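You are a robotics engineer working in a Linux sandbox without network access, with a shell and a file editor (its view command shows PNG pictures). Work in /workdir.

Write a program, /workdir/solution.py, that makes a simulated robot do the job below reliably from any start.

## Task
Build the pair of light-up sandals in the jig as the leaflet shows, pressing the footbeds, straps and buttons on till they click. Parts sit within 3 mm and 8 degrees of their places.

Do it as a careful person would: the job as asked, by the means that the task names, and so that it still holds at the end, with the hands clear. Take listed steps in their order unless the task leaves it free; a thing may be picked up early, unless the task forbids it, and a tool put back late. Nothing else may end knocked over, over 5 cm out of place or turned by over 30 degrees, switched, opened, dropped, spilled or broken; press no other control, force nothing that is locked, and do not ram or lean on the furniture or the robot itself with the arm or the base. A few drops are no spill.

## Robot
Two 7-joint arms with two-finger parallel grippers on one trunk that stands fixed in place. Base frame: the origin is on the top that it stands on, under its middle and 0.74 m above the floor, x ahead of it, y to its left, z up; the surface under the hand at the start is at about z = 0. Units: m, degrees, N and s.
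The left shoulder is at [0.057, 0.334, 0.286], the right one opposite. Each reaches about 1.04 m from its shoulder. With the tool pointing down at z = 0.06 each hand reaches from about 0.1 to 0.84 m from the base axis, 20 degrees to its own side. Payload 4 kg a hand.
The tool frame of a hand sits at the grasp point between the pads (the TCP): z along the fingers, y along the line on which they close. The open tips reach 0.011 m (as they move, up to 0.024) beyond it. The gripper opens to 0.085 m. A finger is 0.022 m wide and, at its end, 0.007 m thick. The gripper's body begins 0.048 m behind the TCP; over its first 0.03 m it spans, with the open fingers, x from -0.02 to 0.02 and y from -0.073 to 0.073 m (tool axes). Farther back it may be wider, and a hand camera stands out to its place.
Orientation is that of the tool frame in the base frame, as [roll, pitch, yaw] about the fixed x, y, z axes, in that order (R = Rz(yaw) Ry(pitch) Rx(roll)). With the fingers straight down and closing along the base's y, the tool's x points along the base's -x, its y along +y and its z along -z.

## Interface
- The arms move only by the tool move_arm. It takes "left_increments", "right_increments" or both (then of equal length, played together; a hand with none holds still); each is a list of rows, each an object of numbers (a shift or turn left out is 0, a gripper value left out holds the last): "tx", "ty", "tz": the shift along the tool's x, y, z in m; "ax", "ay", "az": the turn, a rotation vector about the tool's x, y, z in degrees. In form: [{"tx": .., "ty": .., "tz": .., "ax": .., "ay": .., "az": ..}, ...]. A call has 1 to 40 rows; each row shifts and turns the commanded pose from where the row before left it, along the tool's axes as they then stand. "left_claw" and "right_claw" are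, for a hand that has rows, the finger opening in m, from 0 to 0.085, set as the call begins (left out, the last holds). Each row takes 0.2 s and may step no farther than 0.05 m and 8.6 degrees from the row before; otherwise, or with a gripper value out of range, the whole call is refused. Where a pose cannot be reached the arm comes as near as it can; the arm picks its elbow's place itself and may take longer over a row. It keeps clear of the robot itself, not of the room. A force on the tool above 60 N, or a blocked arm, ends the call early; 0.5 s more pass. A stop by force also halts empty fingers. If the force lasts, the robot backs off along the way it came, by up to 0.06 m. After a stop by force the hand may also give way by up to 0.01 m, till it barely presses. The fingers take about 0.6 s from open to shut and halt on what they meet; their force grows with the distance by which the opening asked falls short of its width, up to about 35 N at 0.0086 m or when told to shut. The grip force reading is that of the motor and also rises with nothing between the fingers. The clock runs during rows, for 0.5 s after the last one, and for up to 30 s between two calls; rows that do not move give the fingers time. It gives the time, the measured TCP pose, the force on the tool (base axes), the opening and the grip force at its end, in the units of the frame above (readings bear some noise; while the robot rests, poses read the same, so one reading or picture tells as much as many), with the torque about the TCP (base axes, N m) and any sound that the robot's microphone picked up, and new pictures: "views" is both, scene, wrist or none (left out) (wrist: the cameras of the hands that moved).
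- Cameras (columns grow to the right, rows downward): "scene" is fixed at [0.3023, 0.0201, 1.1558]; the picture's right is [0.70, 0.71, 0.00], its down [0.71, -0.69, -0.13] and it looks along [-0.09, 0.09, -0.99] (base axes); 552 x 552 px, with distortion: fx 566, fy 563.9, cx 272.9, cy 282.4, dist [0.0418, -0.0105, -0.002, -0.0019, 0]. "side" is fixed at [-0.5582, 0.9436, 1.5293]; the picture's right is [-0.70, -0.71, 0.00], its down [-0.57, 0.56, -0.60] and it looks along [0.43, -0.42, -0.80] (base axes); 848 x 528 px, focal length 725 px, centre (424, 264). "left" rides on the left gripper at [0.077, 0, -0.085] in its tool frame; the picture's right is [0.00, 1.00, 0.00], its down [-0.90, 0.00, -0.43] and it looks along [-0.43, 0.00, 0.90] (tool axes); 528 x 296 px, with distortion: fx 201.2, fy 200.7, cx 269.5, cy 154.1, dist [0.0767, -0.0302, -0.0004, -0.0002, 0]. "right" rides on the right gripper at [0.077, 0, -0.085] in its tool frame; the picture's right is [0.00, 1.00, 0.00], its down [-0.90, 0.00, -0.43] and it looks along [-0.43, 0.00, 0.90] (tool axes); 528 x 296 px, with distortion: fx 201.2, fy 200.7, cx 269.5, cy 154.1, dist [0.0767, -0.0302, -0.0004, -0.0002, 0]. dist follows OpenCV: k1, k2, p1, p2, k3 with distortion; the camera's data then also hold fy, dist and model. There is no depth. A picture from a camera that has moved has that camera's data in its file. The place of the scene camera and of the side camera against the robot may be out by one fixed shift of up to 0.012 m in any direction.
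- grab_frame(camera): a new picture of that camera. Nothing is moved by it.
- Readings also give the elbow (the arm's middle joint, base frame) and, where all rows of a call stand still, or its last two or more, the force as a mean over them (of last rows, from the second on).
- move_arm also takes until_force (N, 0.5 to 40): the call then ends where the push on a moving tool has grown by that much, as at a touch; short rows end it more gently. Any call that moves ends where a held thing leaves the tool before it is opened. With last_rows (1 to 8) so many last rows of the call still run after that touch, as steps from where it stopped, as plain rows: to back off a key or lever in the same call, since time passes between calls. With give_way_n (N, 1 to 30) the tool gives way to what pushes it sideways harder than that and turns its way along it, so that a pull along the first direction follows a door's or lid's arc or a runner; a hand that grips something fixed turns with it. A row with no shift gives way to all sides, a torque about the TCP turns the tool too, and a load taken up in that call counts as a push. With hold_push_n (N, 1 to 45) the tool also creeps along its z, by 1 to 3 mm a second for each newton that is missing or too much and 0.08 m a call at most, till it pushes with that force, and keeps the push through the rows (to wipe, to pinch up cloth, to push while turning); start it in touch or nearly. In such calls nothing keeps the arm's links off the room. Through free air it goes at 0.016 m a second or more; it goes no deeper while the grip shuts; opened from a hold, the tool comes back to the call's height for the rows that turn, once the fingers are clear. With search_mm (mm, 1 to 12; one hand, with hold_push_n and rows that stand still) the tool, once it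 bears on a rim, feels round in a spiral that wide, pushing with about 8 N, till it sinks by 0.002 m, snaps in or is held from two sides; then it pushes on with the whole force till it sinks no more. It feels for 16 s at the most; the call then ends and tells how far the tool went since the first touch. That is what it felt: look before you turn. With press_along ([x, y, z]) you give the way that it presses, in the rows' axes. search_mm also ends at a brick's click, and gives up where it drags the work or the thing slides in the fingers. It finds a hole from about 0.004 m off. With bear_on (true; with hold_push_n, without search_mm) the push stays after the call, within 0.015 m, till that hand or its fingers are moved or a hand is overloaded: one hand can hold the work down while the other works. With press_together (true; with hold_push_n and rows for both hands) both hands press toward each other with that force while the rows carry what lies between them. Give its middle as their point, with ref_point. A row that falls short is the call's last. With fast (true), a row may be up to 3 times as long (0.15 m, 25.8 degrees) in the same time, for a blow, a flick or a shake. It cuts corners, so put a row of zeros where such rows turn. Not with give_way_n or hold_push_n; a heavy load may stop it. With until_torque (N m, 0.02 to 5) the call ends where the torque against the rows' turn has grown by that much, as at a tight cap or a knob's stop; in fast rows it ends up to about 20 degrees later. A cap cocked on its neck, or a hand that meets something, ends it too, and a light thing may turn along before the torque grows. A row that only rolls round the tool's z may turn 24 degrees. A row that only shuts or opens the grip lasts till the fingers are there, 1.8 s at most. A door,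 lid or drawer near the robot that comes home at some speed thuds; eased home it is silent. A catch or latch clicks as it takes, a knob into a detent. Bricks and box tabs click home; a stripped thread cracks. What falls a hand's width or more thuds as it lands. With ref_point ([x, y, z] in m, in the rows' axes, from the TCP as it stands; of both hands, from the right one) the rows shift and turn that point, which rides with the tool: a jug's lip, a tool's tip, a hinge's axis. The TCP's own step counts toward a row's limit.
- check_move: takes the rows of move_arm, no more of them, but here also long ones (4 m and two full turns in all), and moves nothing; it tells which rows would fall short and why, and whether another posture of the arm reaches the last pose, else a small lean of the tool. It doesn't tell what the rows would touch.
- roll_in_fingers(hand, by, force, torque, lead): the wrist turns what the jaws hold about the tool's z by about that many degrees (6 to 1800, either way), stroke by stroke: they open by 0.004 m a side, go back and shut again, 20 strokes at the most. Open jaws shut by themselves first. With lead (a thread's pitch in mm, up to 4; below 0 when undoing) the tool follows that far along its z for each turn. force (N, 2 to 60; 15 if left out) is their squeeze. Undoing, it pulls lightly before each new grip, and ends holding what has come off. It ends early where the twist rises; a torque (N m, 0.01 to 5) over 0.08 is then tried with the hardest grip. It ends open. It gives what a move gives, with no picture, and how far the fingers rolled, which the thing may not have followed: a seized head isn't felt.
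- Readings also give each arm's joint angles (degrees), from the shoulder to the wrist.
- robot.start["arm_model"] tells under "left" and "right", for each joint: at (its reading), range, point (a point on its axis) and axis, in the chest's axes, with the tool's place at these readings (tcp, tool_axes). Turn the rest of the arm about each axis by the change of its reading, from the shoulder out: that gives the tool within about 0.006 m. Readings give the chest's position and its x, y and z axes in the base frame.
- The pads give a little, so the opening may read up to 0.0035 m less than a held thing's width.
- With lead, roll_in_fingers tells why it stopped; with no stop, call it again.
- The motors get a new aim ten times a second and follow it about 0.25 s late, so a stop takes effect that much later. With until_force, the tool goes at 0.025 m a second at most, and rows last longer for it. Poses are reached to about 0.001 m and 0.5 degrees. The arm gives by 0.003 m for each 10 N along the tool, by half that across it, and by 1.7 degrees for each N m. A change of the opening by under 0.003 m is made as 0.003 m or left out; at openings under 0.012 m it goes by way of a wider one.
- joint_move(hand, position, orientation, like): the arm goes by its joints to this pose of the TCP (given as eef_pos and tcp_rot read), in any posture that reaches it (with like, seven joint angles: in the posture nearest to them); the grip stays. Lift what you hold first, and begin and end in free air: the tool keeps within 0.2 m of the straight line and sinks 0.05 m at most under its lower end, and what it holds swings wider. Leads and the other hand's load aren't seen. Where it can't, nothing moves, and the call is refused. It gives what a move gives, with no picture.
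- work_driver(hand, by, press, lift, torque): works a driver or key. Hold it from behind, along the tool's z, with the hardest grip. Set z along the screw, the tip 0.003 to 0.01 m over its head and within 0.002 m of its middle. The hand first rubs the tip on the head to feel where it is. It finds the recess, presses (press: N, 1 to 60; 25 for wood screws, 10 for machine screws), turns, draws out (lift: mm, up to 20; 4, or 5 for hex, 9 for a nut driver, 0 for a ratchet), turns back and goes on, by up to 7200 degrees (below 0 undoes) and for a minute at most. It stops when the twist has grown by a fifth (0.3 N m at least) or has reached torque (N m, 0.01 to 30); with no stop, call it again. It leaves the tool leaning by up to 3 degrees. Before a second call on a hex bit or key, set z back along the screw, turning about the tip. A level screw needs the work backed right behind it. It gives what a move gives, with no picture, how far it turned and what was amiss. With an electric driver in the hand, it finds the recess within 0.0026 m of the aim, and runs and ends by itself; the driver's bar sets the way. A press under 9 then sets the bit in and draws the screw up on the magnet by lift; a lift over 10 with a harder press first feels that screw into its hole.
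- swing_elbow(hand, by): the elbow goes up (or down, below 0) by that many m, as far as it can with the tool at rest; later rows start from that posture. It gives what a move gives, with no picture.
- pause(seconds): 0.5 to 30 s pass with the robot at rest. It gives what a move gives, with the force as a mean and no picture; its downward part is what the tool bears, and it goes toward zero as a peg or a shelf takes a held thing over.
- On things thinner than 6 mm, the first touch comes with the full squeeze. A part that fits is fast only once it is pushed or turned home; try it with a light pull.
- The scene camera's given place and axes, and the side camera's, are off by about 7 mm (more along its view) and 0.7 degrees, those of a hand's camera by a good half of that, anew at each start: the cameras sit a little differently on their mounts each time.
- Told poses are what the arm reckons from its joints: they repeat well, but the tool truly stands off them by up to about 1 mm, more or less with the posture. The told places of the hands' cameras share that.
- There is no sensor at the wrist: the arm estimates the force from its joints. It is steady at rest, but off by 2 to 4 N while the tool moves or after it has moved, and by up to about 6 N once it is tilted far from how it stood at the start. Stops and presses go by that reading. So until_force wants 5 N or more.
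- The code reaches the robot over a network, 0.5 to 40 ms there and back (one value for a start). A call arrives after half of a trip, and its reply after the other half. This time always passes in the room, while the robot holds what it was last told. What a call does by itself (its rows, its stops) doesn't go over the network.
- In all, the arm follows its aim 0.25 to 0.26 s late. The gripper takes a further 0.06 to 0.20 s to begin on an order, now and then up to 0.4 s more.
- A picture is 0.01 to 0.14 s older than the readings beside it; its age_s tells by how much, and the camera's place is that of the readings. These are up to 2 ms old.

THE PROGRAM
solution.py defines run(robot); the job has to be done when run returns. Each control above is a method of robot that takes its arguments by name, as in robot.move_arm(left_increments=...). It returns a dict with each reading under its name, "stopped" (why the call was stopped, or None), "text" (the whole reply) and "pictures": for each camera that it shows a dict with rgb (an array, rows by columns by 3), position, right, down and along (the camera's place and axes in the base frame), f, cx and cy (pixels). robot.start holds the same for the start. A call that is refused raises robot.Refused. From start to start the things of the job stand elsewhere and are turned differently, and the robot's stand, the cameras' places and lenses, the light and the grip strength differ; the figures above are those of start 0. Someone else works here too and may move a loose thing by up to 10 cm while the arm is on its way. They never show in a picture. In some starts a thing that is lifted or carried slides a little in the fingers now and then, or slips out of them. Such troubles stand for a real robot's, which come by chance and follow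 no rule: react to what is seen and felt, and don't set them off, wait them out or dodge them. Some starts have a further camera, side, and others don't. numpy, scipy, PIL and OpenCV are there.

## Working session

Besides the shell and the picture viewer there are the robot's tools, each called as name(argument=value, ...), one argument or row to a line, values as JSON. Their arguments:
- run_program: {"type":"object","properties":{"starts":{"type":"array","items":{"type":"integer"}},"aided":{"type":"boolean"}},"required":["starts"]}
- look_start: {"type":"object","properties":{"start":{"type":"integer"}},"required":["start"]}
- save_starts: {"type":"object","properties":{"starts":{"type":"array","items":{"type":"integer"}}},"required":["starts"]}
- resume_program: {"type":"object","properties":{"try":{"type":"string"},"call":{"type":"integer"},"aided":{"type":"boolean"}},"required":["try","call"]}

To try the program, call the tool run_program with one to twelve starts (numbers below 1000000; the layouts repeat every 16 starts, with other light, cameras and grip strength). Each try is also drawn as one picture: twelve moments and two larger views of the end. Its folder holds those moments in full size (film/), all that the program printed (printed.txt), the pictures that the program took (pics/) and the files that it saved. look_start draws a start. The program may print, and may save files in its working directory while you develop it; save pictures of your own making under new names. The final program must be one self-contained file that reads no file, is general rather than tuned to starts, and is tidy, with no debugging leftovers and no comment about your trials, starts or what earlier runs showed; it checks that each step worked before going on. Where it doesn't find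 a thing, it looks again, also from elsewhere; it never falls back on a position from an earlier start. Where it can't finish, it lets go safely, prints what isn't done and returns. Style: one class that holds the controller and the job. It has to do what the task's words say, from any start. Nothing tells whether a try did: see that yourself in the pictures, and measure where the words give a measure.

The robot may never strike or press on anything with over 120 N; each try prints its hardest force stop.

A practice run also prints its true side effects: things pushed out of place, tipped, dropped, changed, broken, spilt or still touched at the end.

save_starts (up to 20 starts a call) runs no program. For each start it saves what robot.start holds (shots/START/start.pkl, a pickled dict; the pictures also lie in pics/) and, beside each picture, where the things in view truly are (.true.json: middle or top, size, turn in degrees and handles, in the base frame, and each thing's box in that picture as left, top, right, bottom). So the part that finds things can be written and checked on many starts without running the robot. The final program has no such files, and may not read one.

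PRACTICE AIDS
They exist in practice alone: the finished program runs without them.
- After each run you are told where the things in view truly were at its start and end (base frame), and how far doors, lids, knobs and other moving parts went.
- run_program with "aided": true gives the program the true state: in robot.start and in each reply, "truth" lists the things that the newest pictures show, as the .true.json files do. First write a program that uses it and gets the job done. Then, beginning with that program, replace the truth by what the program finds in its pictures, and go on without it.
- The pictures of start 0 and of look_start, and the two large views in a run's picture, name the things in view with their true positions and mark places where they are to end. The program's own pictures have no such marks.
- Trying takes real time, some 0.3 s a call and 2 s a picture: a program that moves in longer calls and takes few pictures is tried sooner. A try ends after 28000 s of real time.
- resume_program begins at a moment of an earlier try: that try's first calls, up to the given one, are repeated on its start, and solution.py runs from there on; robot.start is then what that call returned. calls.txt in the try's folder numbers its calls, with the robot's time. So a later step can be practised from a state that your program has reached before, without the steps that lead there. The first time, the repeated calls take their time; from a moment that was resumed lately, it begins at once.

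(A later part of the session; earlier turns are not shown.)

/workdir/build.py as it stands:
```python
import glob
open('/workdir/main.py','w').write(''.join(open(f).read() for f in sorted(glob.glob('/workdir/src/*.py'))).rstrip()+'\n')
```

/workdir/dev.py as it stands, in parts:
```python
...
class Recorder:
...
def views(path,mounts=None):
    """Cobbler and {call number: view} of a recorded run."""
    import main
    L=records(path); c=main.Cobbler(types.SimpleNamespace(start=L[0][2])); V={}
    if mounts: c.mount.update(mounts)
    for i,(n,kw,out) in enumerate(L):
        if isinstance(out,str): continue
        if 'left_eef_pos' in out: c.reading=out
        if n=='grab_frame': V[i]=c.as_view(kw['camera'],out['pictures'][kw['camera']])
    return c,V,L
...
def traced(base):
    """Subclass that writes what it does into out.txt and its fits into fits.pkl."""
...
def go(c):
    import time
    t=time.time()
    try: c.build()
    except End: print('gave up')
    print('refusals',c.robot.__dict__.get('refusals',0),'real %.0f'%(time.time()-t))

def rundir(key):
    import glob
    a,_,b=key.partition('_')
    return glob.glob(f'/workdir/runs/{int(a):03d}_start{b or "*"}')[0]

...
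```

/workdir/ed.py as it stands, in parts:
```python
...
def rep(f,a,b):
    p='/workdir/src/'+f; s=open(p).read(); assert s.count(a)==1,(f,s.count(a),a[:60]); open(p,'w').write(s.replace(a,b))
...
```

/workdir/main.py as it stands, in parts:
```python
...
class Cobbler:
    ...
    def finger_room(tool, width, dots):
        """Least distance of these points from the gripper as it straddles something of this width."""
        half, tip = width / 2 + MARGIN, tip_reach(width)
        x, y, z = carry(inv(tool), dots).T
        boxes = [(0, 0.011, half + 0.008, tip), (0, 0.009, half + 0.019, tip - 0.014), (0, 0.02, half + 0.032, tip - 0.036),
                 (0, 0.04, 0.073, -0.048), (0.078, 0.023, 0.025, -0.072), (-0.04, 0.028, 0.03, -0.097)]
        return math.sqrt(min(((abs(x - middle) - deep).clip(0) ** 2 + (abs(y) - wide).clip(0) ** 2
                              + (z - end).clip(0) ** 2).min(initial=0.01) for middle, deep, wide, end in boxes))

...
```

```bash
cd /workdir; cat > solution.py <<'E'
import sys; sys.path.insert(0,'/workdir')
from main import *
import dev
def run(robot):
    dev.go(dev.traced(Cobbler)(dev.Recorder(robot)))
E
cp solution.py wrap_normal.py
cat > tmp/e.py <<'E'
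import sys; sys.path.insert(0,'/workdir')
from ed import *
rep('src/6_pick.py',"""        return math.sqrt(min(((abs(x - middle) - deep).clip(0) ** 2 + (abs(y) - wide).clip(0) ** 2
                              + (z - end).clip(0) ** 2).min(initial=0.01) for middle, deep, wide, end in boxes))""","""        return math.sqrt(min(((abs(x - ahead) - deep).clip(0) ** 2 + (abs(y) - wide).clip(0) ** 2
                              + (z - end).clip(0) ** 2).min(initial=0.01) for ahead, deep, wide, end in boxes))""")
E
python3 tmp/e.py; python3 build.py; cat ed.py; time OMP_NUM_THREADS=1 ./py tmp/loc.py 18_18 18_22 2>&1 | tail -20
```

```text
"""rep(file, old, new): exact single replacement"""
def rep(f,a,b):
    p='/workdir/src/'+f; s=open(p).read(); assert s.count(a)==1,(f,s.count(a),a[:60]); open(p,'w').write(s.replace(a,b))
def between(f,a,b,new):
    p='/workdir/src/'+f; s=open(p).read(); i=s.index(a); j=s.index(b,i) if b else len(s); open(p,'w').write(s[:i]+new+s[j:])
  File "/workdir/tmp/loc.py", line 6, in one
    key,k,D=job; d=dev.rundir(key); L=dev.records(d+'/log.pkl'); c=dev.offline(key,D['state']); V=[]
                                                                   ~~~~~~~~~~~^^^^^^^^^^^^^^^^
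  File "/workdir/dev.py", line 133, in offline
    c=(cls or main.Cobbler)(types.SimpleNamespace(start=start)); st=pickle.load(open(f'{d}/state_{n}.pkl','rb')); un=lambda p:dict(p,kind=c.kinds[p['kind']])
  File "/workdir/main.py", line 387, in __init__
    self.troubles = (RuntimeError, ArithmeticError, ValueError, robot.Refused)
                                                                ^^^^^^^^^^^^^
AttributeError: 'types.SimpleNamespace' object has no attribute 'Refused'
"""

The above exception was the direct cause of the following exception:

Traceback (most recent call last):
  File "/workdir/tmp/loc.py", line 31, in <module>
    for txt,im in Pool(2).imap(one,jobs):
                  ~~~~~~~~~~~~^^^^^^^^^^
AttributeError: 'types.SimpleNamespace' object has no attribute 'Refused'
  File "/workdir/tmp/e.py", line 3, in <module>
    rep('src/6_pick.py',"""        return math.sqrt(min(((abs(x - middle) - deep).clip(0) ** 2 + (abs(y) - wide).clip(0) ** 2
    ~~~^^^^^^^^^^^^^^^^^^^^^^^^^^^^^^^^^^^^^^^^^^^^^^^^^^^^^^^^^^^^^^^^^^^^^^^^^^^^^^^^^^^^^^^^^^^^^^^^^^^^^^^^^^^^^^^^^^^^^^
                                  + (z - end).clip(0) ** 2).min(initial=0.01) for middle, deep, wide, end in boxes))""","""        return math.sqrt(min(((abs(x - ahead) - deep).clip(0) ** 2 + (abs(y) - wide).clip(0) ** 2
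                                  ^^^^^^^^^^^^^^^^^^^^^^^^^^^^^^^^^^^^^^^^^^^^^^^^^^^^^^^^^^^^^^^^^^^^^^^^^^^^^^^^^^^^^^^^^^^^^^^^^^^^^^^^^^^^^^^^^^^^^^^^^^^^^^^^^^^^^^^^^^^^^^^^^^^^^^^^^^^^^^^^^^^^^^^^^^^^^^^^^^^^^^^^^^
                                  + (z - end).clip(0) ** 2).min(initial=0.01) for ahead, deep, wide, end in boxes))""")
                                  ^^^^^^^^^^^^^^^^^^^^^^^^^^^^^^^^^^^^^^^^^^^^^^^^^^^^^^^^^^^^^^^^^^^^^^^^^^^^^^^^^^^^^
  File "/workdir/ed.py", line 3, in rep
    p='/workdir/src/'+f; s=open(p).read(); assert s.count(a)==1,(f,s.count(a),a[:60]); open(p,'w').write(s.replace(a,b))
                           ~~~~^^^
FileNotFoundError: [Errno 2] No such file or directory: '/workdir/src/src/6_pick.py'

real	0m0.887s
user	0m0.605s
sys	0m0.167s
```

```bash
cd /workdir; sed -i "s#'src/6_pick.py'#'6_pick.py'#" tmp/e.py; python3 tmp/e.py; python3 build.py
sed -i 's/types.SimpleNamespace(start=start)/types.SimpleNamespace(start=start,Refused=KeyError)/; s/types.SimpleNamespace(start=L\[0\]\[2\])/types.SimpleNamespace(start=L[0][2],Refused=KeyError)/' dev.py; grep -n SimpleNamespace *.py tmp/*.py | grep -v Refused | cut -c1-100;  time OMP_NUM_THREADS=1 ./py tmp/loc.py 18_18 18_22 2>&1 | tail -20
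```

```text
sim.py:5:    st=tools.load(s); c=Cobbler(types.SimpleNamespace(start=st))
t8.py:8:    c=Cobbler(types.SimpleNamespace(start=L[0][2])); last=L[0][2]; fresh=True
tmp/selfc.py:8:        if nm=='start': c=Cobbler(types.SimpleNamespace(start=out))
18_18 0 left footbed  1 score 0.90 tilt 170 yaw 80 low -1.5 t10 | err [ 0.3 -0.9 -1.9] tilt 171 yaw 80.0
18_18 1 toe strap no clue
18_22 0 toe strap     1 score 0.53 tilt 86 yaw -69 low -0.0 t7 | err [0.4 0.3 0.7] tilt 85 yaw -69.0
18_22 1 light module  1 score 0.58 tilt 2 yaw -159 low 0.2 t3 | err [-0.   0.4  0.9] tilt 0 yaw -159.0
18_22 2 ball cushion  1 score 0.78 tilt 16 yaw 93 low 11.1 t2 | err [-1.9 -0.7  0.9] tilt 161 yaw 66.0
18_22 3 left footbed  1 score 0.90 tilt 31 yaw -26 low -0.5 t17 | err [-0.7 -0.3  0.2] tilt 31 yaw -26.0
real	0m29.690s
user	0m42.120s
sys	0m0.564s
```

run_program(
  starts=[26,28,29,30,32,33,39,40],
  aided=true,
)

```text
start 26: the program ran to its end; ended at 1084 s after 461 calls; force stops 0; side effects: as shank l is still touched; picture: runs/019_start26/film.png
truly, at the start (base frame, m): left outsole middle [0.191, 0.047, 0.009], turned -83.0 degrees; light module middle [0.111, 0.26, 0.004], turned -69.0 degrees; arch shank middle [0.336, 0.246, 0.004], turned -125.0 degrees; ball cushion middle [0.423, 0.355, 0.004], turned -4.0 degrees; right outsole middle [0.23, -0.29, 0.009], turned -81.0 degrees; light module middle [0.124, -0.491, 0.004], turned -15.0 degrees; arch shank middle [0.215, -0.531, 0.004], turned -109.0 degrees; ball cushion middle [0.11, -0.564, 0.004], turned 177.0 degrees; left footbed middle [0.242, -0.409, 0.005], turned -110.0 degrees; toe strap middle [0.406, 0.088, 0.025], turned 125.0 degrees; flower button middle [0.35, 0.423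, 0.005], turned 107.0 degrees; instep strap middle [0.319, 0.169, 0.03], turned 33.0 degrees; round button middle [0.43, -0.117, 0.005], turned -4.0 degrees; heel strap middle [0.456, 0.26, 0.023], turned 175.0 degrees; right footbed middle [0.187, 0.172, 0.005], turned -90.0 degrees; toe strap middle [0.276, -0.665, 0.025], turned 25.0 degrees
truly, at the end (base frame, m): left outsole middle [0.275, -0.077, 0.019], turned -90.0 degrees; light module middle [0.219, -0.076, 0.019], turned -90.0 degrees; arch shank middle [0.379, 0.203, 0.004], turned -176.0 degrees; ball cushion middle [0.423, 0.355, 0.004], turned -4.0 degrees; right outsole middle [0.275, -0.183, 0.019], turned -90.0 degrees; light module middle [0.219, -0.183, 0.019], turned 91.0 degrees; arch shank middle [0.215, -0.531, 0.004], turned -109.0 degrees; ball cushion middle [0.11, -0.564, 0.004], turned 177.0 degrees; left footbed middle [0.242, -0.409, 0.005], turned -110.0 degrees; toe strap middle [0.406, 0.088, 0.025], turned 125.0 degrees; flower button middle [0.35, 0.423, 0.005], turned 107.0 degrees; instep strap middle [0.306, 0.049, 0.03], turned 0.0 degrees; round button middle [0.43, -0.117, 0.005], turned -4.0 degrees; heel strap middle [0.456, 0.26, 0.023], turned 175.0 degrees; right footbed middle [0.187, 0.172, 0.005], turned -90.0 degrees; toe strap middle [0.276, -0.665, 0.025], turned 25.0 degrees
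[375 s] #177 light module for the left sandal: it doesn't sit in its seat
[520 s] #246 light module for the right sandal: it doesn't sit in its seat
[578 s] #269 light module for the right sandal: no hand can get at it
[631 s] #289 light module for the right sandal: no hand can get at it
[680 s] #306 light module for the right sandal: no hand can get at it
[724 s] #323 light module for the right sandal: no hand can get at it
[782 s] #345 light module for the right sandal: no hand can get at it
[853 s] #367 light module for the right sandal: no hand can get at it
[950 s] #404 arch shank for the left sandal: it slipped out of the fingers
[982 s] #415 arch shank for the left sandal: no hand can get at it
[1084 s] #461 arch shank for the left sandal: the fingers didn't get hold of it
gave up
refusals 8 real 967

start 28: the program ran to its end; ended at 1751 s after 868 calls; force stops 0; side effects: none; picture: runs/019_start28/film.png
truly, at the start (base frame, m): left outsole middle [0.302, 0.261, 0.009], turned -93.0 degrees; light module middle [0.545, 0.43, 0.004], turned 11.0 degrees; arch shank middle [0.125, 0.422, 0.004], turned -79.0 degrees; ball cushion middle [0.368, 0.535, 0.004], turned 65.0 degrees; right outsole middle [0.346, -0.089, 0.009], turned -108.0 degrees; light module middle [0.369, -0.487, 0.004], turned 166.0 degrees; arch shank middle [0.268, -0.392, 0.004], turned -52.0 degrees; ball cushion middle [0.442, -0.3, 0.004], turned 6.0 degrees; left footbed middle [0.339, -0.223, 0.005], turned -96.0 degrees; toe strap middle [0.043, 0.434, 0.025], turned -147.0 degrees; flower button middle [0.456, 0.326, 0.005], turned -84.0 degrees; instep strap middle [0.171, 0.357, 0.03], turned -106.0 degrees; round button middle [0.507,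 0.335, 0.005], turned -93.0 degrees; heel strap middle [0.232, 0.585, 0.023], turned -148.0 degrees; right footbed middle [0.308, 0.39, 0.005], turned -54.0 degrees; toe strap middle [0.325, -0.327, 0.025], turned 76.0 degrees
truly, at the end (base frame, m): left outsole middle [0.275, 0.123, 0.019], turned -90.0 degrees; light module middle [0.219, 0.123, 0.019], turned -91.0 degrees; arch shank middle [0.264, 0.123, 0.019], turned 90.0 degrees; ball cushion middle [0.317, 0.123, 0.019], turned 7.0 degrees; right outsole middle [0.277, 0.017, 0.019], turned -90.0 degrees; light module middle [0.221, 0.017, 0.019], turned -90.0 degrees; arch shank middle [0.266, 0.017, 0.019], turned 91.0 degrees; ball cushion middle [0.317, 0.017, 0.019], turned 36.0 degrees; left footbed middle [0.275, 0.123, 0.029], turned -90.0 degrees; toe strap middle [0.314, 0.123, 0.044], turned 91.0 degrees; flower button middle [0.456, 0.326, 0.005], turned -84.0 degrees; instep strap middle [0.272, 0.123, 0.049], turned 90.0 degrees; round button middle [0.507, 0.335, 0.005], turned -93.0 degrees; heel strap middle [0.21, 0.123, 0.042], turned -90.0 degrees; right footbed middle [0.277, 0.017, 0.029], turned -89.0 degrees; toe strap middle [0.316, 0.018, 0.044], turned 90.0 degrees
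[1194 s] #659 heel strap for the right sandal: no hand can get at it
[1302 s] #691 heel strap for the right sandal: no hand can get at it
[1317 s] #700 heel strap for the right sandal: no hand can get at it
[1386 s] #722 heel strap for the right sandal: no hand can get at it
[1431 s] #736 heel strap for the right sandal: no hand can get at it
[1539 s] #771 heel strap for the right sandal: no hand can get at it
[1596 s] #789 heel strap for the right sandal: no hand can get at it
[1668 s] #834 heel strap for the right sandal: no hand can get at it
[1683 s] #842 heel strap for the right sandal: no hand can get at it
[1699 s] #853 heel strap for the right sandal: no hand can get at it
[1751 s] #868 heel strap for the right sandal: no hand can get at it
gave up
refusals 61 real 1611

start 29: the program ran to its end; ended at 2093 s after 1397 calls; force stops 0; side effects: as instep button l is still touched; picture: runs/019_start29/film.png
truly, at the start (base frame, m): left outsole middle [0.297, 0.143, 0.009], turned -105.0 degrees; light module middle [0.197, 0.41, 0.004], turned 103.0 degrees; arch shank middle [0.34, 0.45, 0.004], turned -67.0 degrees; ball cushion middle [0.433, 0.26, 0.004], turned 11.0 degrees; right outsole middle [0.23, -0.216, 0.009], turned -91.0 degrees; light module middle [0.1, -0.248, 0.004], turned 171.0 degrees; arch shank middle [0.142, -0.444, 0.004], turned -48.0 degrees; ball cushion middle [0.409, -0.21, 0.004], turned -11.0 degrees; left footbed middle [0.262, -0.339, 0.005], turned -98.0 degrees; toe strap middle [0.075, 0.119, 0.025], turned 30.0 degrees; flower button middle [0.451, 0.108, 0.005], turned -105.0 degrees; instep strap middle [0.252, 0.52, 0.03], turned -77.0 degrees; round button middle [0.028, 0.229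, 0.005], turned -51.0 degrees; heel strap middle [0.51, 0.295, 0.023], turned -83.0 degrees; right footbed middle [0.289, 0.308, 0.005], turned -63.0 degrees; toe strap middle [0.462, -0.333, 0.025], turned -26.0 degrees
truly, at the end (base frame, m): left outsole middle [0.276, 0.023, 0.019], turned -89.0 degrees; light module middle [0.22, 0.022, 0.019], turned 91.0 degrees; arch shank middle [0.265, 0.023, 0.019], turned 91.0 degrees; ball cushion middle [0.317, 0.023, 0.019], turned 11.0 degrees; right outsole middle [0.275, -0.083, 0.019], turned -90.0 degrees; light module middle [0.219, -0.083, 0.019], turned -90.0 degrees; arch shank middle [0.265, -0.083, 0.019], turned -90.0 degrees; ball cushion middle [0.317, -0.083, 0.019], turned 18.0 degrees; left footbed middle [0.276, 0.023, 0.029], turned -90.0 degrees; toe strap middle [0.315, 0.023, 0.044], turned -90.0 degrees; flower button middle [0.451, 0.108, 0.005], turned -105.0 degrees; instep strap middle [0.273, 0.023, 0.049], turned -90.0 degrees; round button middle [0.271, 0.025, 0.086], turned -150.0 degrees; heel strap middle [0.21, 0.022, 0.042], turned -90.0 degrees; right footbed middle [0.275, -0.083, 0.029], turned -90.0 degrees; toe strap middle [0.314, -0.083, 0.044], turned 90.0 degrees
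[251 s] #82 right outsole for the right sandal: the fingers didn't get hold of it
[539 s] #240 arch shank for the left sandal: it slipped out of the fingers
[697 s] #315 arch shank for the right sandal: it slipped out of the fingers
[1321 s] #699 heel strap for the right sandal: it slipped out of the fingers
[1424 s] #737 heel strap for the right sandal: the fingers didn't get hold of it
[1540 s] #795 round button for the left sandal: it slipped out of the fingers
[1663 s] #922 round button for the left sandal: it doesn't go into its seat
[1773 s] #1043 round button for the left sandal: it doesn't go into its seat
[1880 s] #1161 round button for the left sandal: it doesn't go into its seat
[1987 s] #1279 round button for the left sandal: it doesn't go into its seat
[2093 s] #1397 round button for the left sandal: it doesn't go into its seat
gave up
refusals 2 real 2342

start 30: the program ran to its end; ended at 1320 s after 784 calls; force stops 1, the hardest at 60 N; side effects: none; picture: runs/019_start30/film.png
truly, at the start (base frame, m): left outsole middle [0.244, 0.216, 0.009], turned -92.0 degrees; light module middle [0.266, 0.525, 0.004], turned 144.0 degrees; arch shank middle [0.279, 0.475, 0.004], turned -107.0 degrees; ball cushion middle [0.159, 0.343, 0.004], turned 155.0 degrees; right outsole middle [0.266, -0.173, 0.009], turned -89.0 degrees; light module middle [0.13, -0.441, 0.004], turned -34.0 degrees; arch shank middle [0.221, -0.435, 0.004], turned -57.0 degrees; ball cushion middle [0.437, -0.259, 0.004], turned 26.0 degrees; left footbed middle [0.231, -0.309, 0.005], turned -68.0 degrees; toe strap middle [0.097, 0.406, 0.025], turned 169.0 degrees; flower button middle [0.395, 0.252, 0.005], turned -163.0 degrees; instep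 strap middle [0.088, 0.168, 0.03], turned 145.0 degrees; round button middle [0.43, 0.306, 0.005], turned -59.0 degrees; heel strap middle [0.498, 0.557, 0.023], turned -173.0 degrees; right footbed middle [0.283, 0.324, 0.005], turned -76.0 degrees; toe strap middle [0.233, -0.511, 0.025], turned 66.0 degrees
truly, at the end (base frame, m): left outsole middle [0.276, 0.073, 0.019], turned -90.0 degrees; light module middle [0.22, 0.073, 0.019], turned 90.0 degrees; arch shank middle [0.265, 0.073, 0.019], turned 90.0 degrees; ball cushion middle [0.317, 0.074, 0.019], turned -102.0 degrees; right outsole middle [0.275, -0.033, 0.019], turned -90.0 degrees; arch shank middle [0.264, -0.033, 0.019], turned -90.0 degrees; ball cushion middle [0.316, -0.033, 0.019], turned 56.0 degrees; left footbed middle [0.276, 0.073, 0.029], turned -90.0 degrees; toe strap middle [0.315, 0.073, 0.044], turned 90.0 degrees; flower button middle [0.315, 0.073, 0.069], turned 90.0 degrees; instep strap middle [0.273, 0.073, 0.049], turned 91.0 degrees; round button middle [0.273, 0.073, 0.08], turned -89.0 degrees; heel strap middle [0.211, 0.073, 0.042], turned -90.0 degrees; right footbed middle [0.275, -0.033, 0.029], turned -90.0 degrees; toe strap middle [0.314, -0.033, 0.044], turned 89.0 degrees; flower button middle [0.314, -0.033, 0.069], turned 30.0 degrees
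[153 s] #41 left outsole for the left sandal: it isn't where it was
[785 s] #422 toe strap for the left sandal: it has slid in the fingers
[1320 s] #784 both sandals are built
refusals 0 real 1334

start 32: the program ran to its end; ended at 1311 s after 779 calls; force stops 0; side effects: none; picture: runs/019_start32/film.png
truly, at the start (base frame, m): left outsole middle [0.219, 0.353, 0.009], turned -96.0 degrees; light module middle [0.244, 0.709, 0.004], turned -136.0 degrees; arch shank middle [0.336, 0.633, 0.004], turned -110.0 degrees; ball cushion middle [0.079, 0.432, 0.004], turned -171.0 degrees; right outsole middle [0.334, 0.018, 0.009], turned -98.0 degrees; light module middle [0.378, -0.252, 0.004], turned -174.0 degrees; arch shank middle [0.331, -0.254, 0.004], turned -91.0 degrees; ball cushion middle [0.098, -0.084, 0.004], turned 46.0 degrees; left footbed middle [0.271, -0.118, 0.005], turned -94.0 degrees; toe strap middle [0.116, 0.641, 0.025], turned -154.0 degrees; flower button middle [0.387, 0.501, 0.005], turned -124.0 degrees; instep strap middle [0.418, 0.196, 0.03], turned -137.0 degrees; round button middle [0.449, 0.099, 0.005], turned -141.0 degrees; heel strap middle [0.432, 0.434, 0.023], turned -68.0 degrees; right footbed middle [0.268, 0.486, 0.005], turned -61.0 degrees; toe strap middle [0.509, -0.094, 0.025], turned 177.0 degrees
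truly, at the end (base frame, m): left outsole middle [0.275, 0.223, 0.019], turned -90.0 degrees; light module middle [0.22, 0.224, 0.019], turned -90.0 degrees; arch shank middle [0.265, 0.224, 0.019], turned -91.0 degrees; ball cushion middle [0.317, 0.223, 0.019], turned -142.0 degrees; right outsole middle [0.276, 0.117, 0.019], turned -90.0 degrees; light module middle [0.22, 0.117, 0.019], turned -91.0 degrees; arch shank middle [0.266, 0.117, 0.019], turned -90.0 degrees; ball cushion middle [0.318, 0.117, 0.019], turned 107.0 degrees; left footbed middle [0.275, 0.223, 0.029], turned -91.0 degrees; toe strap middle [0.314, 0.223, 0.044], turned 89.0 degrees; flower button middle [0.314, 0.223, 0.069], turned -151.0 degrees; instep strap middle [0.272, 0.223, 0.049], turned -90.0 degrees; round button middle [0.272, 0.223, 0.08], turned -112.0 degrees; heel strap middle [0.21, 0.224, 0.042], turned -90.0 degrees; right footbed middle [0.276, 0.117, 0.029], turned -90.0 degrees; toe strap middle [0.315, 0.117, 0.044], turned -90.0 degrees
[1026 s] #584 heel strap for the left sandal: the fingers didn't get hold of it
[1311 s] #779 both sandals are built
refusals 0 real 1418

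start 33: the program ran to its end; ended at 940 s after 502 calls; force stops 1, the hardest at 60 N; side effects: none; picture: runs/019_start33/film.png
truly, at the start (base frame, m): left outsole middle [0.272, 0.24, 0.009], turned -92.0 degrees; light module middle [0.092, 0.41, 0.004], turned -144.0 degrees; arch shank middle [0.248, 0.574, 0.004], turned -110.0 degrees; ball cushion middle [0.009, 0.466, 0.004], turned -24.0 degrees; right outsole middle [0.316, -0.083, 0.009], turned -91.0 degrees; light module middle [0.266, -0.425, 0.004], turned -28.0 degrees; arch shank middle [0.168, -0.404, 0.004], turned -49.0 degrees; ball cushion middle [0.493, -0.369, 0.004], turned 133.0 degrees; left footbed middle [0.216, -0.212, 0.005], turned -123.0 degrees; toe strap middle [0.116, 0.585, 0.025], turned 108.0 degrees; flower button middle [0.195, 0.435, 0.005], turned -122.0 degrees; instep strap middle [0.417, 0.279, 0.03], turned 43.0 degrees; round button middle [0.212, 0.508, 0.005], turned -42.0 degrees; heel strap middle [0.333, 0.498, 0.023], turned -97.0 degrees; right footbed middle [0.345, 0.384, 0.005], turned -89.0 degrees; toe strap middle [0.187, -0.495, 0.025], turned -164.0 degrees
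truly, at the end (base frame, m): left outsole middle [0.277, 0.123, 0.019], turned -91.0 degrees; light module middle [0.22, 0.123, 0.019], turned -90.0 degrees; arch shank middle [0.266, 0.123, 0.019], turned 89.0 degrees; ball cushion middle [0.318, 0.123, 0.019], turned -70.0 degrees; right outsole middle [0.276, 0.016, 0.019], turned -90.0 degrees; light module middle [0.221, 0.016, 0.019], turned -90.0 degrees; arch shank middle [0.266, 0.016, 0.019], turned -89.0 degrees; ball cushion middle [0.317, 0.017, 0.019], turned 163.0 degrees; left footbed middle [0.277, 0.123, 0.029], turned -91.0 degrees; toe strap middle [0.316, 0.123, 0.044], turned -91.0 degrees; flower button middle [0.195, 0.435, 0.005], turned -122.0 degrees; instep strap middle [0.417, 0.279, 0.03], turned 43.0 degrees; round button middle [0.212, 0.508, 0.005], turned -42.0 degrees; heel strap middle [0.333, 0.498, 0.023], turned -97.0 degrees; right footbed middle [0.276, 0.016, 0.029], turned -90.0 degrees; toe strap middle [0.187, -0.495, 0.025], turned -164.0 degrees
[306 s] #145 light module for the left sandal: it isn't where it was
[876 s] #481 toe strap for the right sandal: no hand can get at it
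[890 s] #484 toe strap for the right sandal: no hand can get at it
[892 s] #486 toe strap for the right sandal: no hand can get at it
[901 s] #488 toe strap for the right sandal: no hand can get at it
[910 s] #490 toe strap for the right sandal: no hand can get at it
[912 s] #492 toe strap for the right sandal: no hand can get at it
[923 s] #495 toe strap for the right sandal: no hand can get at it
[927 s] #497 toe strap for the right sandal: no hand can get at it
[929 s] #499 toe strap for the right sandal: no hand can get at it
[940 s] #502 toe strap for the right sandal: no hand can get at it
gave up
refusals 4 real 996

start 39: the program ran to its end; ended at 917 s after 360 calls; force stops 0; side effects: as sole r is still touched; picture: runs/019_start39/film.png
truly, at the start (base frame, m): left outsole middle [0.258, 0.072, 0.009], turned -88.0 degrees; light module middle [0.189, 0.299, 0.004], turned -42.0 degrees; arch shank middle [0.26, 0.372, 0.004], turned -124.0 degrees; ball cushion middle [0.314, 0.294, 0.004], turned 6.0 degrees; right outsole middle [0.218, -0.277, 0.009], turned -89.0 degrees; light module middle [0.389, -0.518, 0.004], turned -107.0 degrees; arch shank middle [0.14, -0.515, 0.004], turned -111.0 degrees; ball cushion middle [0.299, -0.509, 0.004], turned -12.0 degrees; left footbed middle [0.256, -0.382, 0.005], turned -89.0 degrees; toe strap middle [0.178, 0.44, 0.025], turned -42.0 degrees; flower button middle [-0.018, 0.24, 0.005], turned -30.0 degrees; instep strap middle [0.446, 0.177, 0.03], turned -116.0 degrees; round button middle [0.283, 0.428, 0.005], turned 72.0 degrees; heel strap middle [-0.043, 0.095, 0.023], turned 180.0 degrees; right footbed middle [0.25, 0.198, 0.005], turned -99.0 degrees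; toe strap middle [0.312, -0.588, 0.025], turned -166.0 degrees
truly, at the end (base frame, m): left outsole middle [0.225, -0.027, 0.019], turned -90.0 degrees; light module middle [0.17, -0.027, 0.019], turned -90.0 degrees; arch shank middle [0.26, 0.372, 0.004], turned -124.0 degrees; ball cushion middle [0.314, 0.294, 0.004], turned 6.0 degrees; right outsole middle [0.217, -0.131, 0.024], turned -90.0 degrees; light module middle [0.161, -0.132, 0.027], turned -89.0 degrees; arch shank middle [0.14, -0.515, 0.004], turned -111.0 degrees; ball cushion middle [0.299, -0.509, 0.004], turned -12.0 degrees; left footbed middle [0.256, -0.382, 0.005], turned -89.0 degrees; toe strap middle [0.178, 0.44, 0.025], turned -42.0 degrees; flower button middle [-0.018, 0.24, 0.005], turned -30.0 degrees; instep strap middle [0.446, 0.177, 0.03], turned -116.0 degrees; round button middle [0.283, 0.428, 0.005], turned 72.0 degrees; heel strap middle [-0.043, 0.095, 0.023], turned 180.0 degrees; right footbed middle [0.25, 0.198, 0.005], turned -99.0 degrees; toe strap middle [0.312, -0.588, 0.025], turned -166.0 degrees
[353 s] #151 light module for the left sandal: it doesn't sit in its seat
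[403 s] #169 light module for the left sandal: the fingers didn't get hold of it
[448 s] #184 light module for the left sandal: the fingers didn't get hold of it
[496 s] #201 light module for the left sandal: the fingers didn't get hold of it
[542 s] #216 light module for the left sandal: the fingers didn't get hold of it
[598 s] #233 light module for the left sandal: the fingers didn't get hold of it
[624 s] #244 light module for the left sandal: no hand can get at it
[672 s] #261 light module for the left sandal: the fingers didn't get hold of it
[803 s] #329 light module for the right sandal: it doesn't sit in its seat
[856 s] #345 light module for the right sandal: the fingers didn't get hold of it
[917 s] #360 light module for the right sandal: the fingers didn't get hold of it
gave up
refusals 0 real 859

start 40: the program ran to its end; ended at 1339 s after 789 calls; force stops 0; side effects: none; picture: runs/019_start40/film.png
truly, at the start (base frame, m): left outsole middle [0.237, 0.232, 0.009], turned -96.0 degrees; light module middle [0.377, 0.322, 0.004], turned 105.0 degrees; arch shank middle [0.319, 0.493, 0.004], turned -131.0 degrees; ball cushion middle [0.387, 0.543, 0.004], turned -122.0 degrees; right outsole middle [0.281, -0.094, 0.009], turned -86.0 degrees; light module middle [0.187, -0.3, 0.004], turned 132.0 degrees; arch shank middle [0.274, -0.35, 0.004], turned -102.0 degrees; ball cushion middle [0.339, -0.331, 0.004], turned -140.0 degrees; left footbed middle [0.294, -0.209, 0.005], turned -72.0 degrees; toe strap middle [0.146, 0.556, 0.025], turned -17.0 degrees; flower button middle [0.33, 0.446, 0.005], turned -77.0 degrees; instep strap middle [0.266, 0.603, 0.03], turned 112.0 degrees; round button middle [0.467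, 0.44, 0.005], turned -59.0 degrees; heel strap middle [0.094, 0.465, 0.023], turned -106.0 degrees; right footbed middle [0.256, 0.336, 0.005], turned -96.0 degrees; toe strap middle [0.196, -0.461, 0.025], turned -45.0 degrees
truly, at the end (base frame, m): left outsole middle [0.276, 0.123, 0.019], turned -90.0 degrees; light module middle [0.22, 0.123, 0.019], turned 90.0 degrees; arch shank middle [0.265, 0.123, 0.019], turned 90.0 degrees; ball cushion middle [0.317, 0.123, 0.019], turned 179.0 degrees; right outsole middle [0.275, 0.017, 0.019], turned -90.0 degrees; light module middle [0.219, 0.017, 0.019], turned 90.0 degrees; arch shank middle [0.264, 0.017, 0.019], turned -90.0 degrees; ball cushion middle [0.316, 0.017, 0.019], turned -110.0 degrees; left footbed middle [0.276, 0.123, 0.029], turned -90.0 degrees; toe strap middle [0.315, 0.123, 0.044], turned -90.0 degrees; flower button middle [0.315, 0.123, 0.069], turned -91.0 degrees; instep strap middle [0.273, 0.123, 0.049], turned 89.0 degrees; round button middle [0.273, 0.123, 0.08], turned -119.0 degrees; heel strap middle [0.21, 0.123, 0.042], turned -90.0 degrees; right footbed middle [0.275, 0.017, 0.03], turned -89.0 degrees; toe strap middle [0.314, 0.017, 0.044], turned 90.0 degrees
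[240 s] #81 right outsole for the right sandal: the fingers didn't get hold of it
[326 s] #107 right outsole for the right sandal: the fingers didn't get hold of it
[1339 s] #789 both sandals are built
refusals 0 real 1372
```

```bash
cd /workdir; cat so.py; python3 so.py 19_26 150 180
```

```text
"""so.py run from to [regex] : compact log"""
import sys,glob,re
run=__import__("dev").rundir(sys.argv[1]); a,b=int(sys.argv[2]),int(sys.argv[3])
for l in open(run+'/out.txt'):
    n=int(l[:4])
    if a<=n<=b and (len(sys.argv)<5 or re.search(sys.argv[4],l)):
        t=re.sub(r'\s+',' ',l[18:]).replace('[ ','[').replace(' ]',']').strip()
        print(n,t[:170])
150 hover l z138.2 err [0.17 -0.21 0.18] F [0.1, 0.9, 0.6] w25.6 g 0.1
152 pick l z48.6 err [-0.28 0.35 0.03] F [-0.5, -0.7, 2.8] w25.6 g 0.1
153 fit look_closely q0.81 d [0.16 -0.61 -0.] [0. 0. 0.33] at [217.82 81.76 -0.] -179.9
154 pick l z48.8 err [-0.02 -0.46 0.23] F [-0.6, -0.8, 2.7] w25.6 g 0.1
155 pick l z28.0 err [-0.52 -0.26 -0.02] F [0.6, -1.6, 1.7] w25.6 g 0.1
156 grasp l z28.1 err [-0.52 -0.26 0.08] F [0.5, -1.4, 2.1] w20.0 g 40.4
157 grasp l z28.1 err [-0.52 -0.26 0.08] F [0.5, -1.5, 2.1] w20.0 g 40.6
158 pick l z37.9 err [-0.62 -0.36 -0.12] F [-0.6, -1.3, 1.0] w20.0 g 40.4
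159 rise l z140.7 err [-0.42 -0.46 0.28] F [-1.3, -1.5, 0.1] w20.0 g 40.2
160 fit see_load q0.56 d [0. -0.16 -0.01] [0.07 -0. -0.] at [217.4 81.72 112.59] 180.0
160 > place
160 > travel left [218.38 -76.34 138.11] yaw 180 lean 0
162 fit see_load q0.58 d [0.01 -0.04 -0.01] [-0.02 -0. -0.] at [219.16 -76.39 109.59] 90.1
162 fit see_support q0.76 d [1.51 0.72 -0.] [-0.01 0. -0.49] at [276.16 -78.09 10.21] -90.7
163 place l z60.5 err [0.22 -0.13 0.2] F [-1.4, -1.0, 1.4] w20.0 g 40.6
164 fit see_support q0.68 d [-0.36 0.88 -0.03] [-0.01 0. 0.37] at [277.04 -77.74 10.18] -90.3
164 > enter home z 43.3
165 enter l z56.1 err [0.23 0.49 0.41] F [-1.6, -1.7, 2.2] w20.0 g 40.6
166 sink l z53.4 err [0.29 0.29 -0.69] F [-0.6, -0.4, 1.9] w20.0 g 40.2
167 sink l z52.4 err [0.48 0.49 -0.09] F [-0.4, -0.3, 2.3] w20.0 g 39.9
168 sink l z51.2 err [0.02 -0.1 0.31] F [-1.0, 0.7, 2.8] w20.0 g 40.5
169 sink l z48.3 err [0.31 0.5 -0.99] F [-2.4, 0.1, 2.7] w20.0 g 40.7
170 let_go l z49.1 err [0.31 0.2 -0.19] F [-2.0, -0.8, 1.5] w25.6 g 0.1
171 rise l z134.1 err [0.01 0.1 0.15] F [-0.8, -1.4, -0.4] w25.9 g 0.1
171 > press_from_above
172 press_from_above l z82.7 err [-0.24 0.48 -0.64] F [-0.4, -0.8, 2.6] w14.7 g 0.0
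173 press_from_above l z50.8 err [0. 0. 0.] F [-0.8, 0.0, 3.6] w14.7 g 0.0 {'stopped': "stopped in row 9 (left hand): the force on the tool changed by as much as was asked; t
174 push l z50.5 err [-0.1 0. 1.7] F [-0.2, -0.4, 5.9] w14.7 g 0.1
175 push l z50.3 err [-0.1 -0.3 3.5] F [-1.4, 1.2, 8.7] w15.2 g 1.2
176 push l z50.7 err [-0.4 0.3 0.9] F [-0.2, -0.3, 3.4] w14.7 g 0.0
177 rise l z133.8 err [-0.4 0.7 0.43] F [-1.1, -1.3, -0.1] w14.7 g 0.2
177 NOTE light module for the left sandal: it doesn't sit in its seat
177 > search
177 > travel left [217.79 -72.11 195.2] yaw 120 lean 0
179 > travel left [219.63 -98.52 114.04] yaw -90 lean 25
```

```bash
cd /workdir; for s in 26 28 29 30 32 33 39 40; do echo == $s; awk '/press_from_above/{p=1} p&&/ push /{l=$0} p&&/ rise /{print l; p=0}' runs/019_start$s/out.txt | cut -c1-130; done
```

```text
== 26
  92  254.4 r 276        push l z45.8 err [-0.13 -0.35  1.3 ] F [0.2, -0.8, 7.4] w52.0 g 1.2 
 126  295.8 r 330        push l z46.2 err [ 0.2  -1.13  1.2 ] F [1.0, -1.7, 5.6] w52.0 g 0.7 
 176  372.7 r 410        push l z50.7 err [-0.4  0.3  0.9] F [-0.2, -0.3, 3.4] w14.7 g 0.0 
 196  425.8 r 457      push r z46.1 err [0.  0.1 1.1] F [0.7, 1.8, 5.7] w14.7 g 0.1 
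 245  517.7 r 531        push l z51.8 err [0.2 0.  0.9] F [-0.3, 0.9, 3.3] w14.7 g 1.0 
 268  575.8 r 575      push l z51.8 err [ 0.2 -0.   0.8] F [-1.4, 0.2, 6.3] w14.7 g 0.1 
 288  628.9 r 612      push l z51.6 err [ 0.1 -0.   0.8] F [-0.1, 0.1, 4.0] w14.7 g 0.5 
 305  678.2 r 648      push l z51.7 err [ 0.3 -0.2  0.8] F [-0.6, -1.2, 5.4] w14.7 g 0.5 
 322  722.4 r 682      push l z51.4 err [0.3 0.  0.8] F [2.4, -0.4, 3.7] w14.7 g 0.0 
 344  780.2 r 722      push l z51.1 err [ 0.41 -0.42  0.6 ] F [1.0, -0.8, 3.8] w14.7 g 0.1 
 366  850.9 r 771      push l z50.5 err [ 0.21 -0.72  0.6 ] F [0.4, -1.6, 3.3] w14.7 g 0.0 
 392  927.9 r 827      push l z47.1 err [ 0.11 -0.82  1.  ] F [-0.1, 0.8, 3.2] w14.7 g 0.3 
== 28
  98  308.5 r 325        push r z46.4 err [-0.21  0.43  1.4 ] F [0.6, 1.1, 5.6] w52.0 g 1.0 
 134  350.4 r 384        push r z46.2 err [0.28 0.58 1.5 ] F [0.3, 0.6, 6.1] w52.5 g 1.3 
 186  437.4 r 473        push l z46.9 err [ 0.06 -0.28  0.7 ] F [-0.8, 0.1, 4.2] w15.1 g 0.9 
 233  519.8 r 546        push r z47.0 err [-0.02  0.2   0.7 ] F [0.4, 0.2, 6.2] w15.1 g 1.1 
 282  604.9 r 615        push l z46.9 err [ 0.71 -0.2   0.8 ] F [-0.4, -0.2, 4.8] w5.2 g 0.3 
 332  697.0 r 688        push l z47.5 err [-0.11 -0.31  1.1 ] F [0.3, -0.8, 1.5] w5.7 g 0.1 
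 361  739.2 r 726        push l z46.6 err [-0.69 -0.43  0.9 ] F [-0.8, -0.3, 4.6] w26.8 g 0.5 
 391  791.6 r 773        push r z46.6 err [0.26 0.41 0.8 ] F [1.9, -1.1, 5.5] w26.5 g 0.0 
== 29
  70  232.1 r 237        push l z45.4 err [ 0.1  -0.61  1.8 ] F [0.7, -1.4, 5.3] w52.4 g 1.0 
 125  339.9 r 366        push l z45.1 err [-0.34 -0.32  1.3 ] F [1.1, -0.5, 7.3] w52.9 g 1.2 
 175  430.0 r 453        push r z48.1 err [-0.26  0.32  0.5 ] F [-0.9, -0.3, 3.4] w15.1 g 0.3 
 225  506.6 r 517        push r z46.7 err [0.2  0.05 1.2 ] F [-1.1, -1.0, 5.4] w15.1 g 0.5 
 297  663.0 r 625        push r z46.8 err [0.   0.56 0.8 ] F [-1.0, -0.1, 4.5] w6.0 g 0.7 
 373  816.1 r 743        push r z46.6 err [-0.3   0.58  0.7 ] F [-1.0, 0.2, 5.2] w5.6 g 0.2 
 402  859.4 r 786        push r z46.4 err [0.18 0.15 0.8 ] F [-0.8, 0.4, 4.7] w25.7 g 0.3 
 431  897.8 r 826        push r z46.6 err [-0.71 -0.1   0.9 ] F [-0.4, -0.9, 6.2] w25.7 g 0.4 
== 30
  73  199.7 r 221        push r z46.2 err [-0.03 -0.23  1.  ] F [-1.3, -1.4, 4.3] w52.4 g 0.1 
 107  239.3 r 277        push r z45.9 err [0.05 0.27 1.3 ] F [-1.7, 2.1, 6.2] w52.0 g 0.3 
 140  297.9 r 335        push l z46.3 err [-0.09 -0.04  1.  ] F [0.9, 1.8, 5.4] w16.0 g 2.3 
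 189  390.2 r 421        push r z46.6 err [-0.07  0.56  1.2 ] F [0.4, -0.8, 5.3] w15.1 g 1.6 {'stops so far': '1, the hardest at 6
 219  445.2 r 470        push l z46.7 err [ 0.56 -0.25  0.8 ] F [1.2, 1.9, 4.7] w5.2 g 0.4 {'stops so far': '1, the hardest at 60 
 267  529.9 r 537        push r z46.8 err [-0.22  0.02  1.2 ] F [-0.2, 0.6, 4.6] w4.9 g 0.2 {'stops so far': '1, the hardest at 60
 317  607.8 r 610        push r z46.5 err [0.48 0.43 1.  ] F [0.3, 0.7, 4.6] w26.5 g 0.1 {'stops so far': '1, the hardest at 60 N'
 347  649.1 r 646        push r z46.4 err [0.3 0.4 0.8] F [-2.4, -0.6, 5.0] w26.5 g 0.1 {'stops so far': '1, the hardest at 60 N'}
== 32
  68  205.2 r 227        push r z46.0 err [-0.29  0.22  1.1 ] F [-1.0, 0.7, 6.0] w52.5 g 0.4 
 119  276.7 r 330        push r z45.9 err [0.4  0.82 1.2 ] F [0.4, -1.3, 5.2] w52.8 g 0.8 
 169  373.3 r 427        push r z47.3 err [-0.09  0.68  0.8 ] F [-0.9, 0.0, 5.9] w15.0 g 1.3 
 199  413.5 r 473        push r z46.9 err [-0.1  0.8  0.9] F [1.3, -1.9, 6.4] w15.0 g 1.2 
 247  502.7 r 547        push r z48.2 err [0.1  0.49 0.5 ] F [-0.1, -1.5, 3.5] w4.9 g 1.2 
 276  541.5 r 582        push r z48.3 err [-0.8   0.12  0.6 ] F [-0.8, -1.1, 4.3] w5.3 g 0.0 
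 325  634.0 r 660        push l z47.8 err [-0.47  0.03  0.6 ] F [1.4, 0.9, 4.6] w26.2 g 0.0 
 354  673.0 r 693        push l z47.8 err [-0.59 -0.13  0.6 ] F [0.5, 1.4, 4.8] w26.2 g 0.4 
 395  737.3 r 758        push r z58.2 err [0.27 0.15 0.6 ] F [1.1, 1.6, 4.3] w0.0 g 33.4 
 638 1102.9 r1173        push r z87.6 err [0. 0. 0.] F [-0.9, -0.9, 4.2] w44.4 g 0.2 {'stopped': 'stopped in row 4 (right hand): t
== 33
  65  176.8 r 193        push r z45.8 err [0.14 0.09 1.5 ] F [0.2, 1.9, 3.1] w52.0 g 0.3 
 117  247.5 r 302        push r z44.7 err [0.34 0.68 1.6 ] F [0.2, -0.5, 2.7] w52.4 g 0.0 
 176  361.8 r 416        push r z46.2 err [-0.35  0.32  0.7 ] F [-0.6, -0.5, 2.8] w14.8 g 0.7 
 222  439.9 r 497        push r z46.2 err [-0.19  0.34  0.8 ] F [0.0, -0.3, 5.3] w15.2 g 0.5 {'stops so far': '1, the hardest at 6
 252  493.8 r 541        push l z46.7 err [0.15 0.67 0.8 ] F [0.5, 0.8, 5.4] w5.6 g 0.3 {'stops so far': '1, the hardest at 60 N'}
 306  607.9 r 661        push l z48.1 err [0.19 0.53 0.5 ] F [0.5, 2.8, 4.5] w6.0 g 0.2 {'stops so far': '1, the hardest at 60 N'}
 358  696.4 r 736        push l z47.9 err [-0.06  0.32  0.6 ] F [3.0, 1.0, 3.6] w25.6 g 0.1 {'stops so far': '1, the hardest at 60
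 389  750.5 r 784        push r z45.8 err [0.51 0.03 1.1 ] F [0.0, 0.2, 3.6] w25.6 g 0.5 {'stops so far': '1, the hardest at 60 N'
== 39
  82  234.6 r 267        push r z46.1 err [0.43 0.76 1.7 ] F [-0.2, 0.7, 3.5] w52.7 g 1.0 
 118  290.4 r 336        push l z45.8 err [-0.39 -0.44  1.3 ] F [-1.2, -1.7, 3.1] w52.0 g 0.3 
 150  350.9 r 402        push r z52.0 err [0.3 0.4 0.9] F [-0.4, -0.3, 4.2] w15.2 g 0.7 
 278  703.6 r 691      push l z46.6 err [-0.11  0.21  0.8 ] F [0.0, -0.9, 3.6] w16.0 g 4.4 
 328  800.9 r 770        push l z52.2 err [-0.1 -0.1  0.8] F [-1.6, -0.8, 4.0] w15.2 g 0.7 
== 40
  69  221.2 r 230        push r z46.3 err [-0.23  0.61  1.3 ] F [-2.6, 1.5, 6.2] w52.0 g 0.9 
 168  447.1 r 469        push l z45.8 err [-0.15 -0.54  0.9 ] F [0.4, 0.8, 3.6] w52.0 g 0.7 
 198  486.4 r 504        push l z46.9 err [-0.35 -0.13  0.8 ] F [-1.5, 2.1, 2.7] w16.0 g 1.7 
 228  530.2 r 540        push l z47.3 err [-0.12 -0.01  1.1 ] F [-1.0, 0.9, 3.4] w14.7 g 0.0 
 257  572.2 r 575        push l z47.2 err [-0.2   0.56  1.  ] F [0.5, 2.5, 4.4] w5.5 g 0.5 
 304  643.8 r 632        push l z46.9 err [-0.18 -0.59  0.8 ] F [-1.0, 1.6, 3.9] w6.0 g 1.4 
 334  687.0 r 670        push l z45.4 err [ 0.19 -0.31  1.1 ] F [0.2, 2.6, 6.5] w29.5 g 16.6 
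 365  740.9 r 712        push r z47.1 err [0.64 0.55 1.  ] F [0.2, 0.1, 2.1] w26.7 g 0.2 
```

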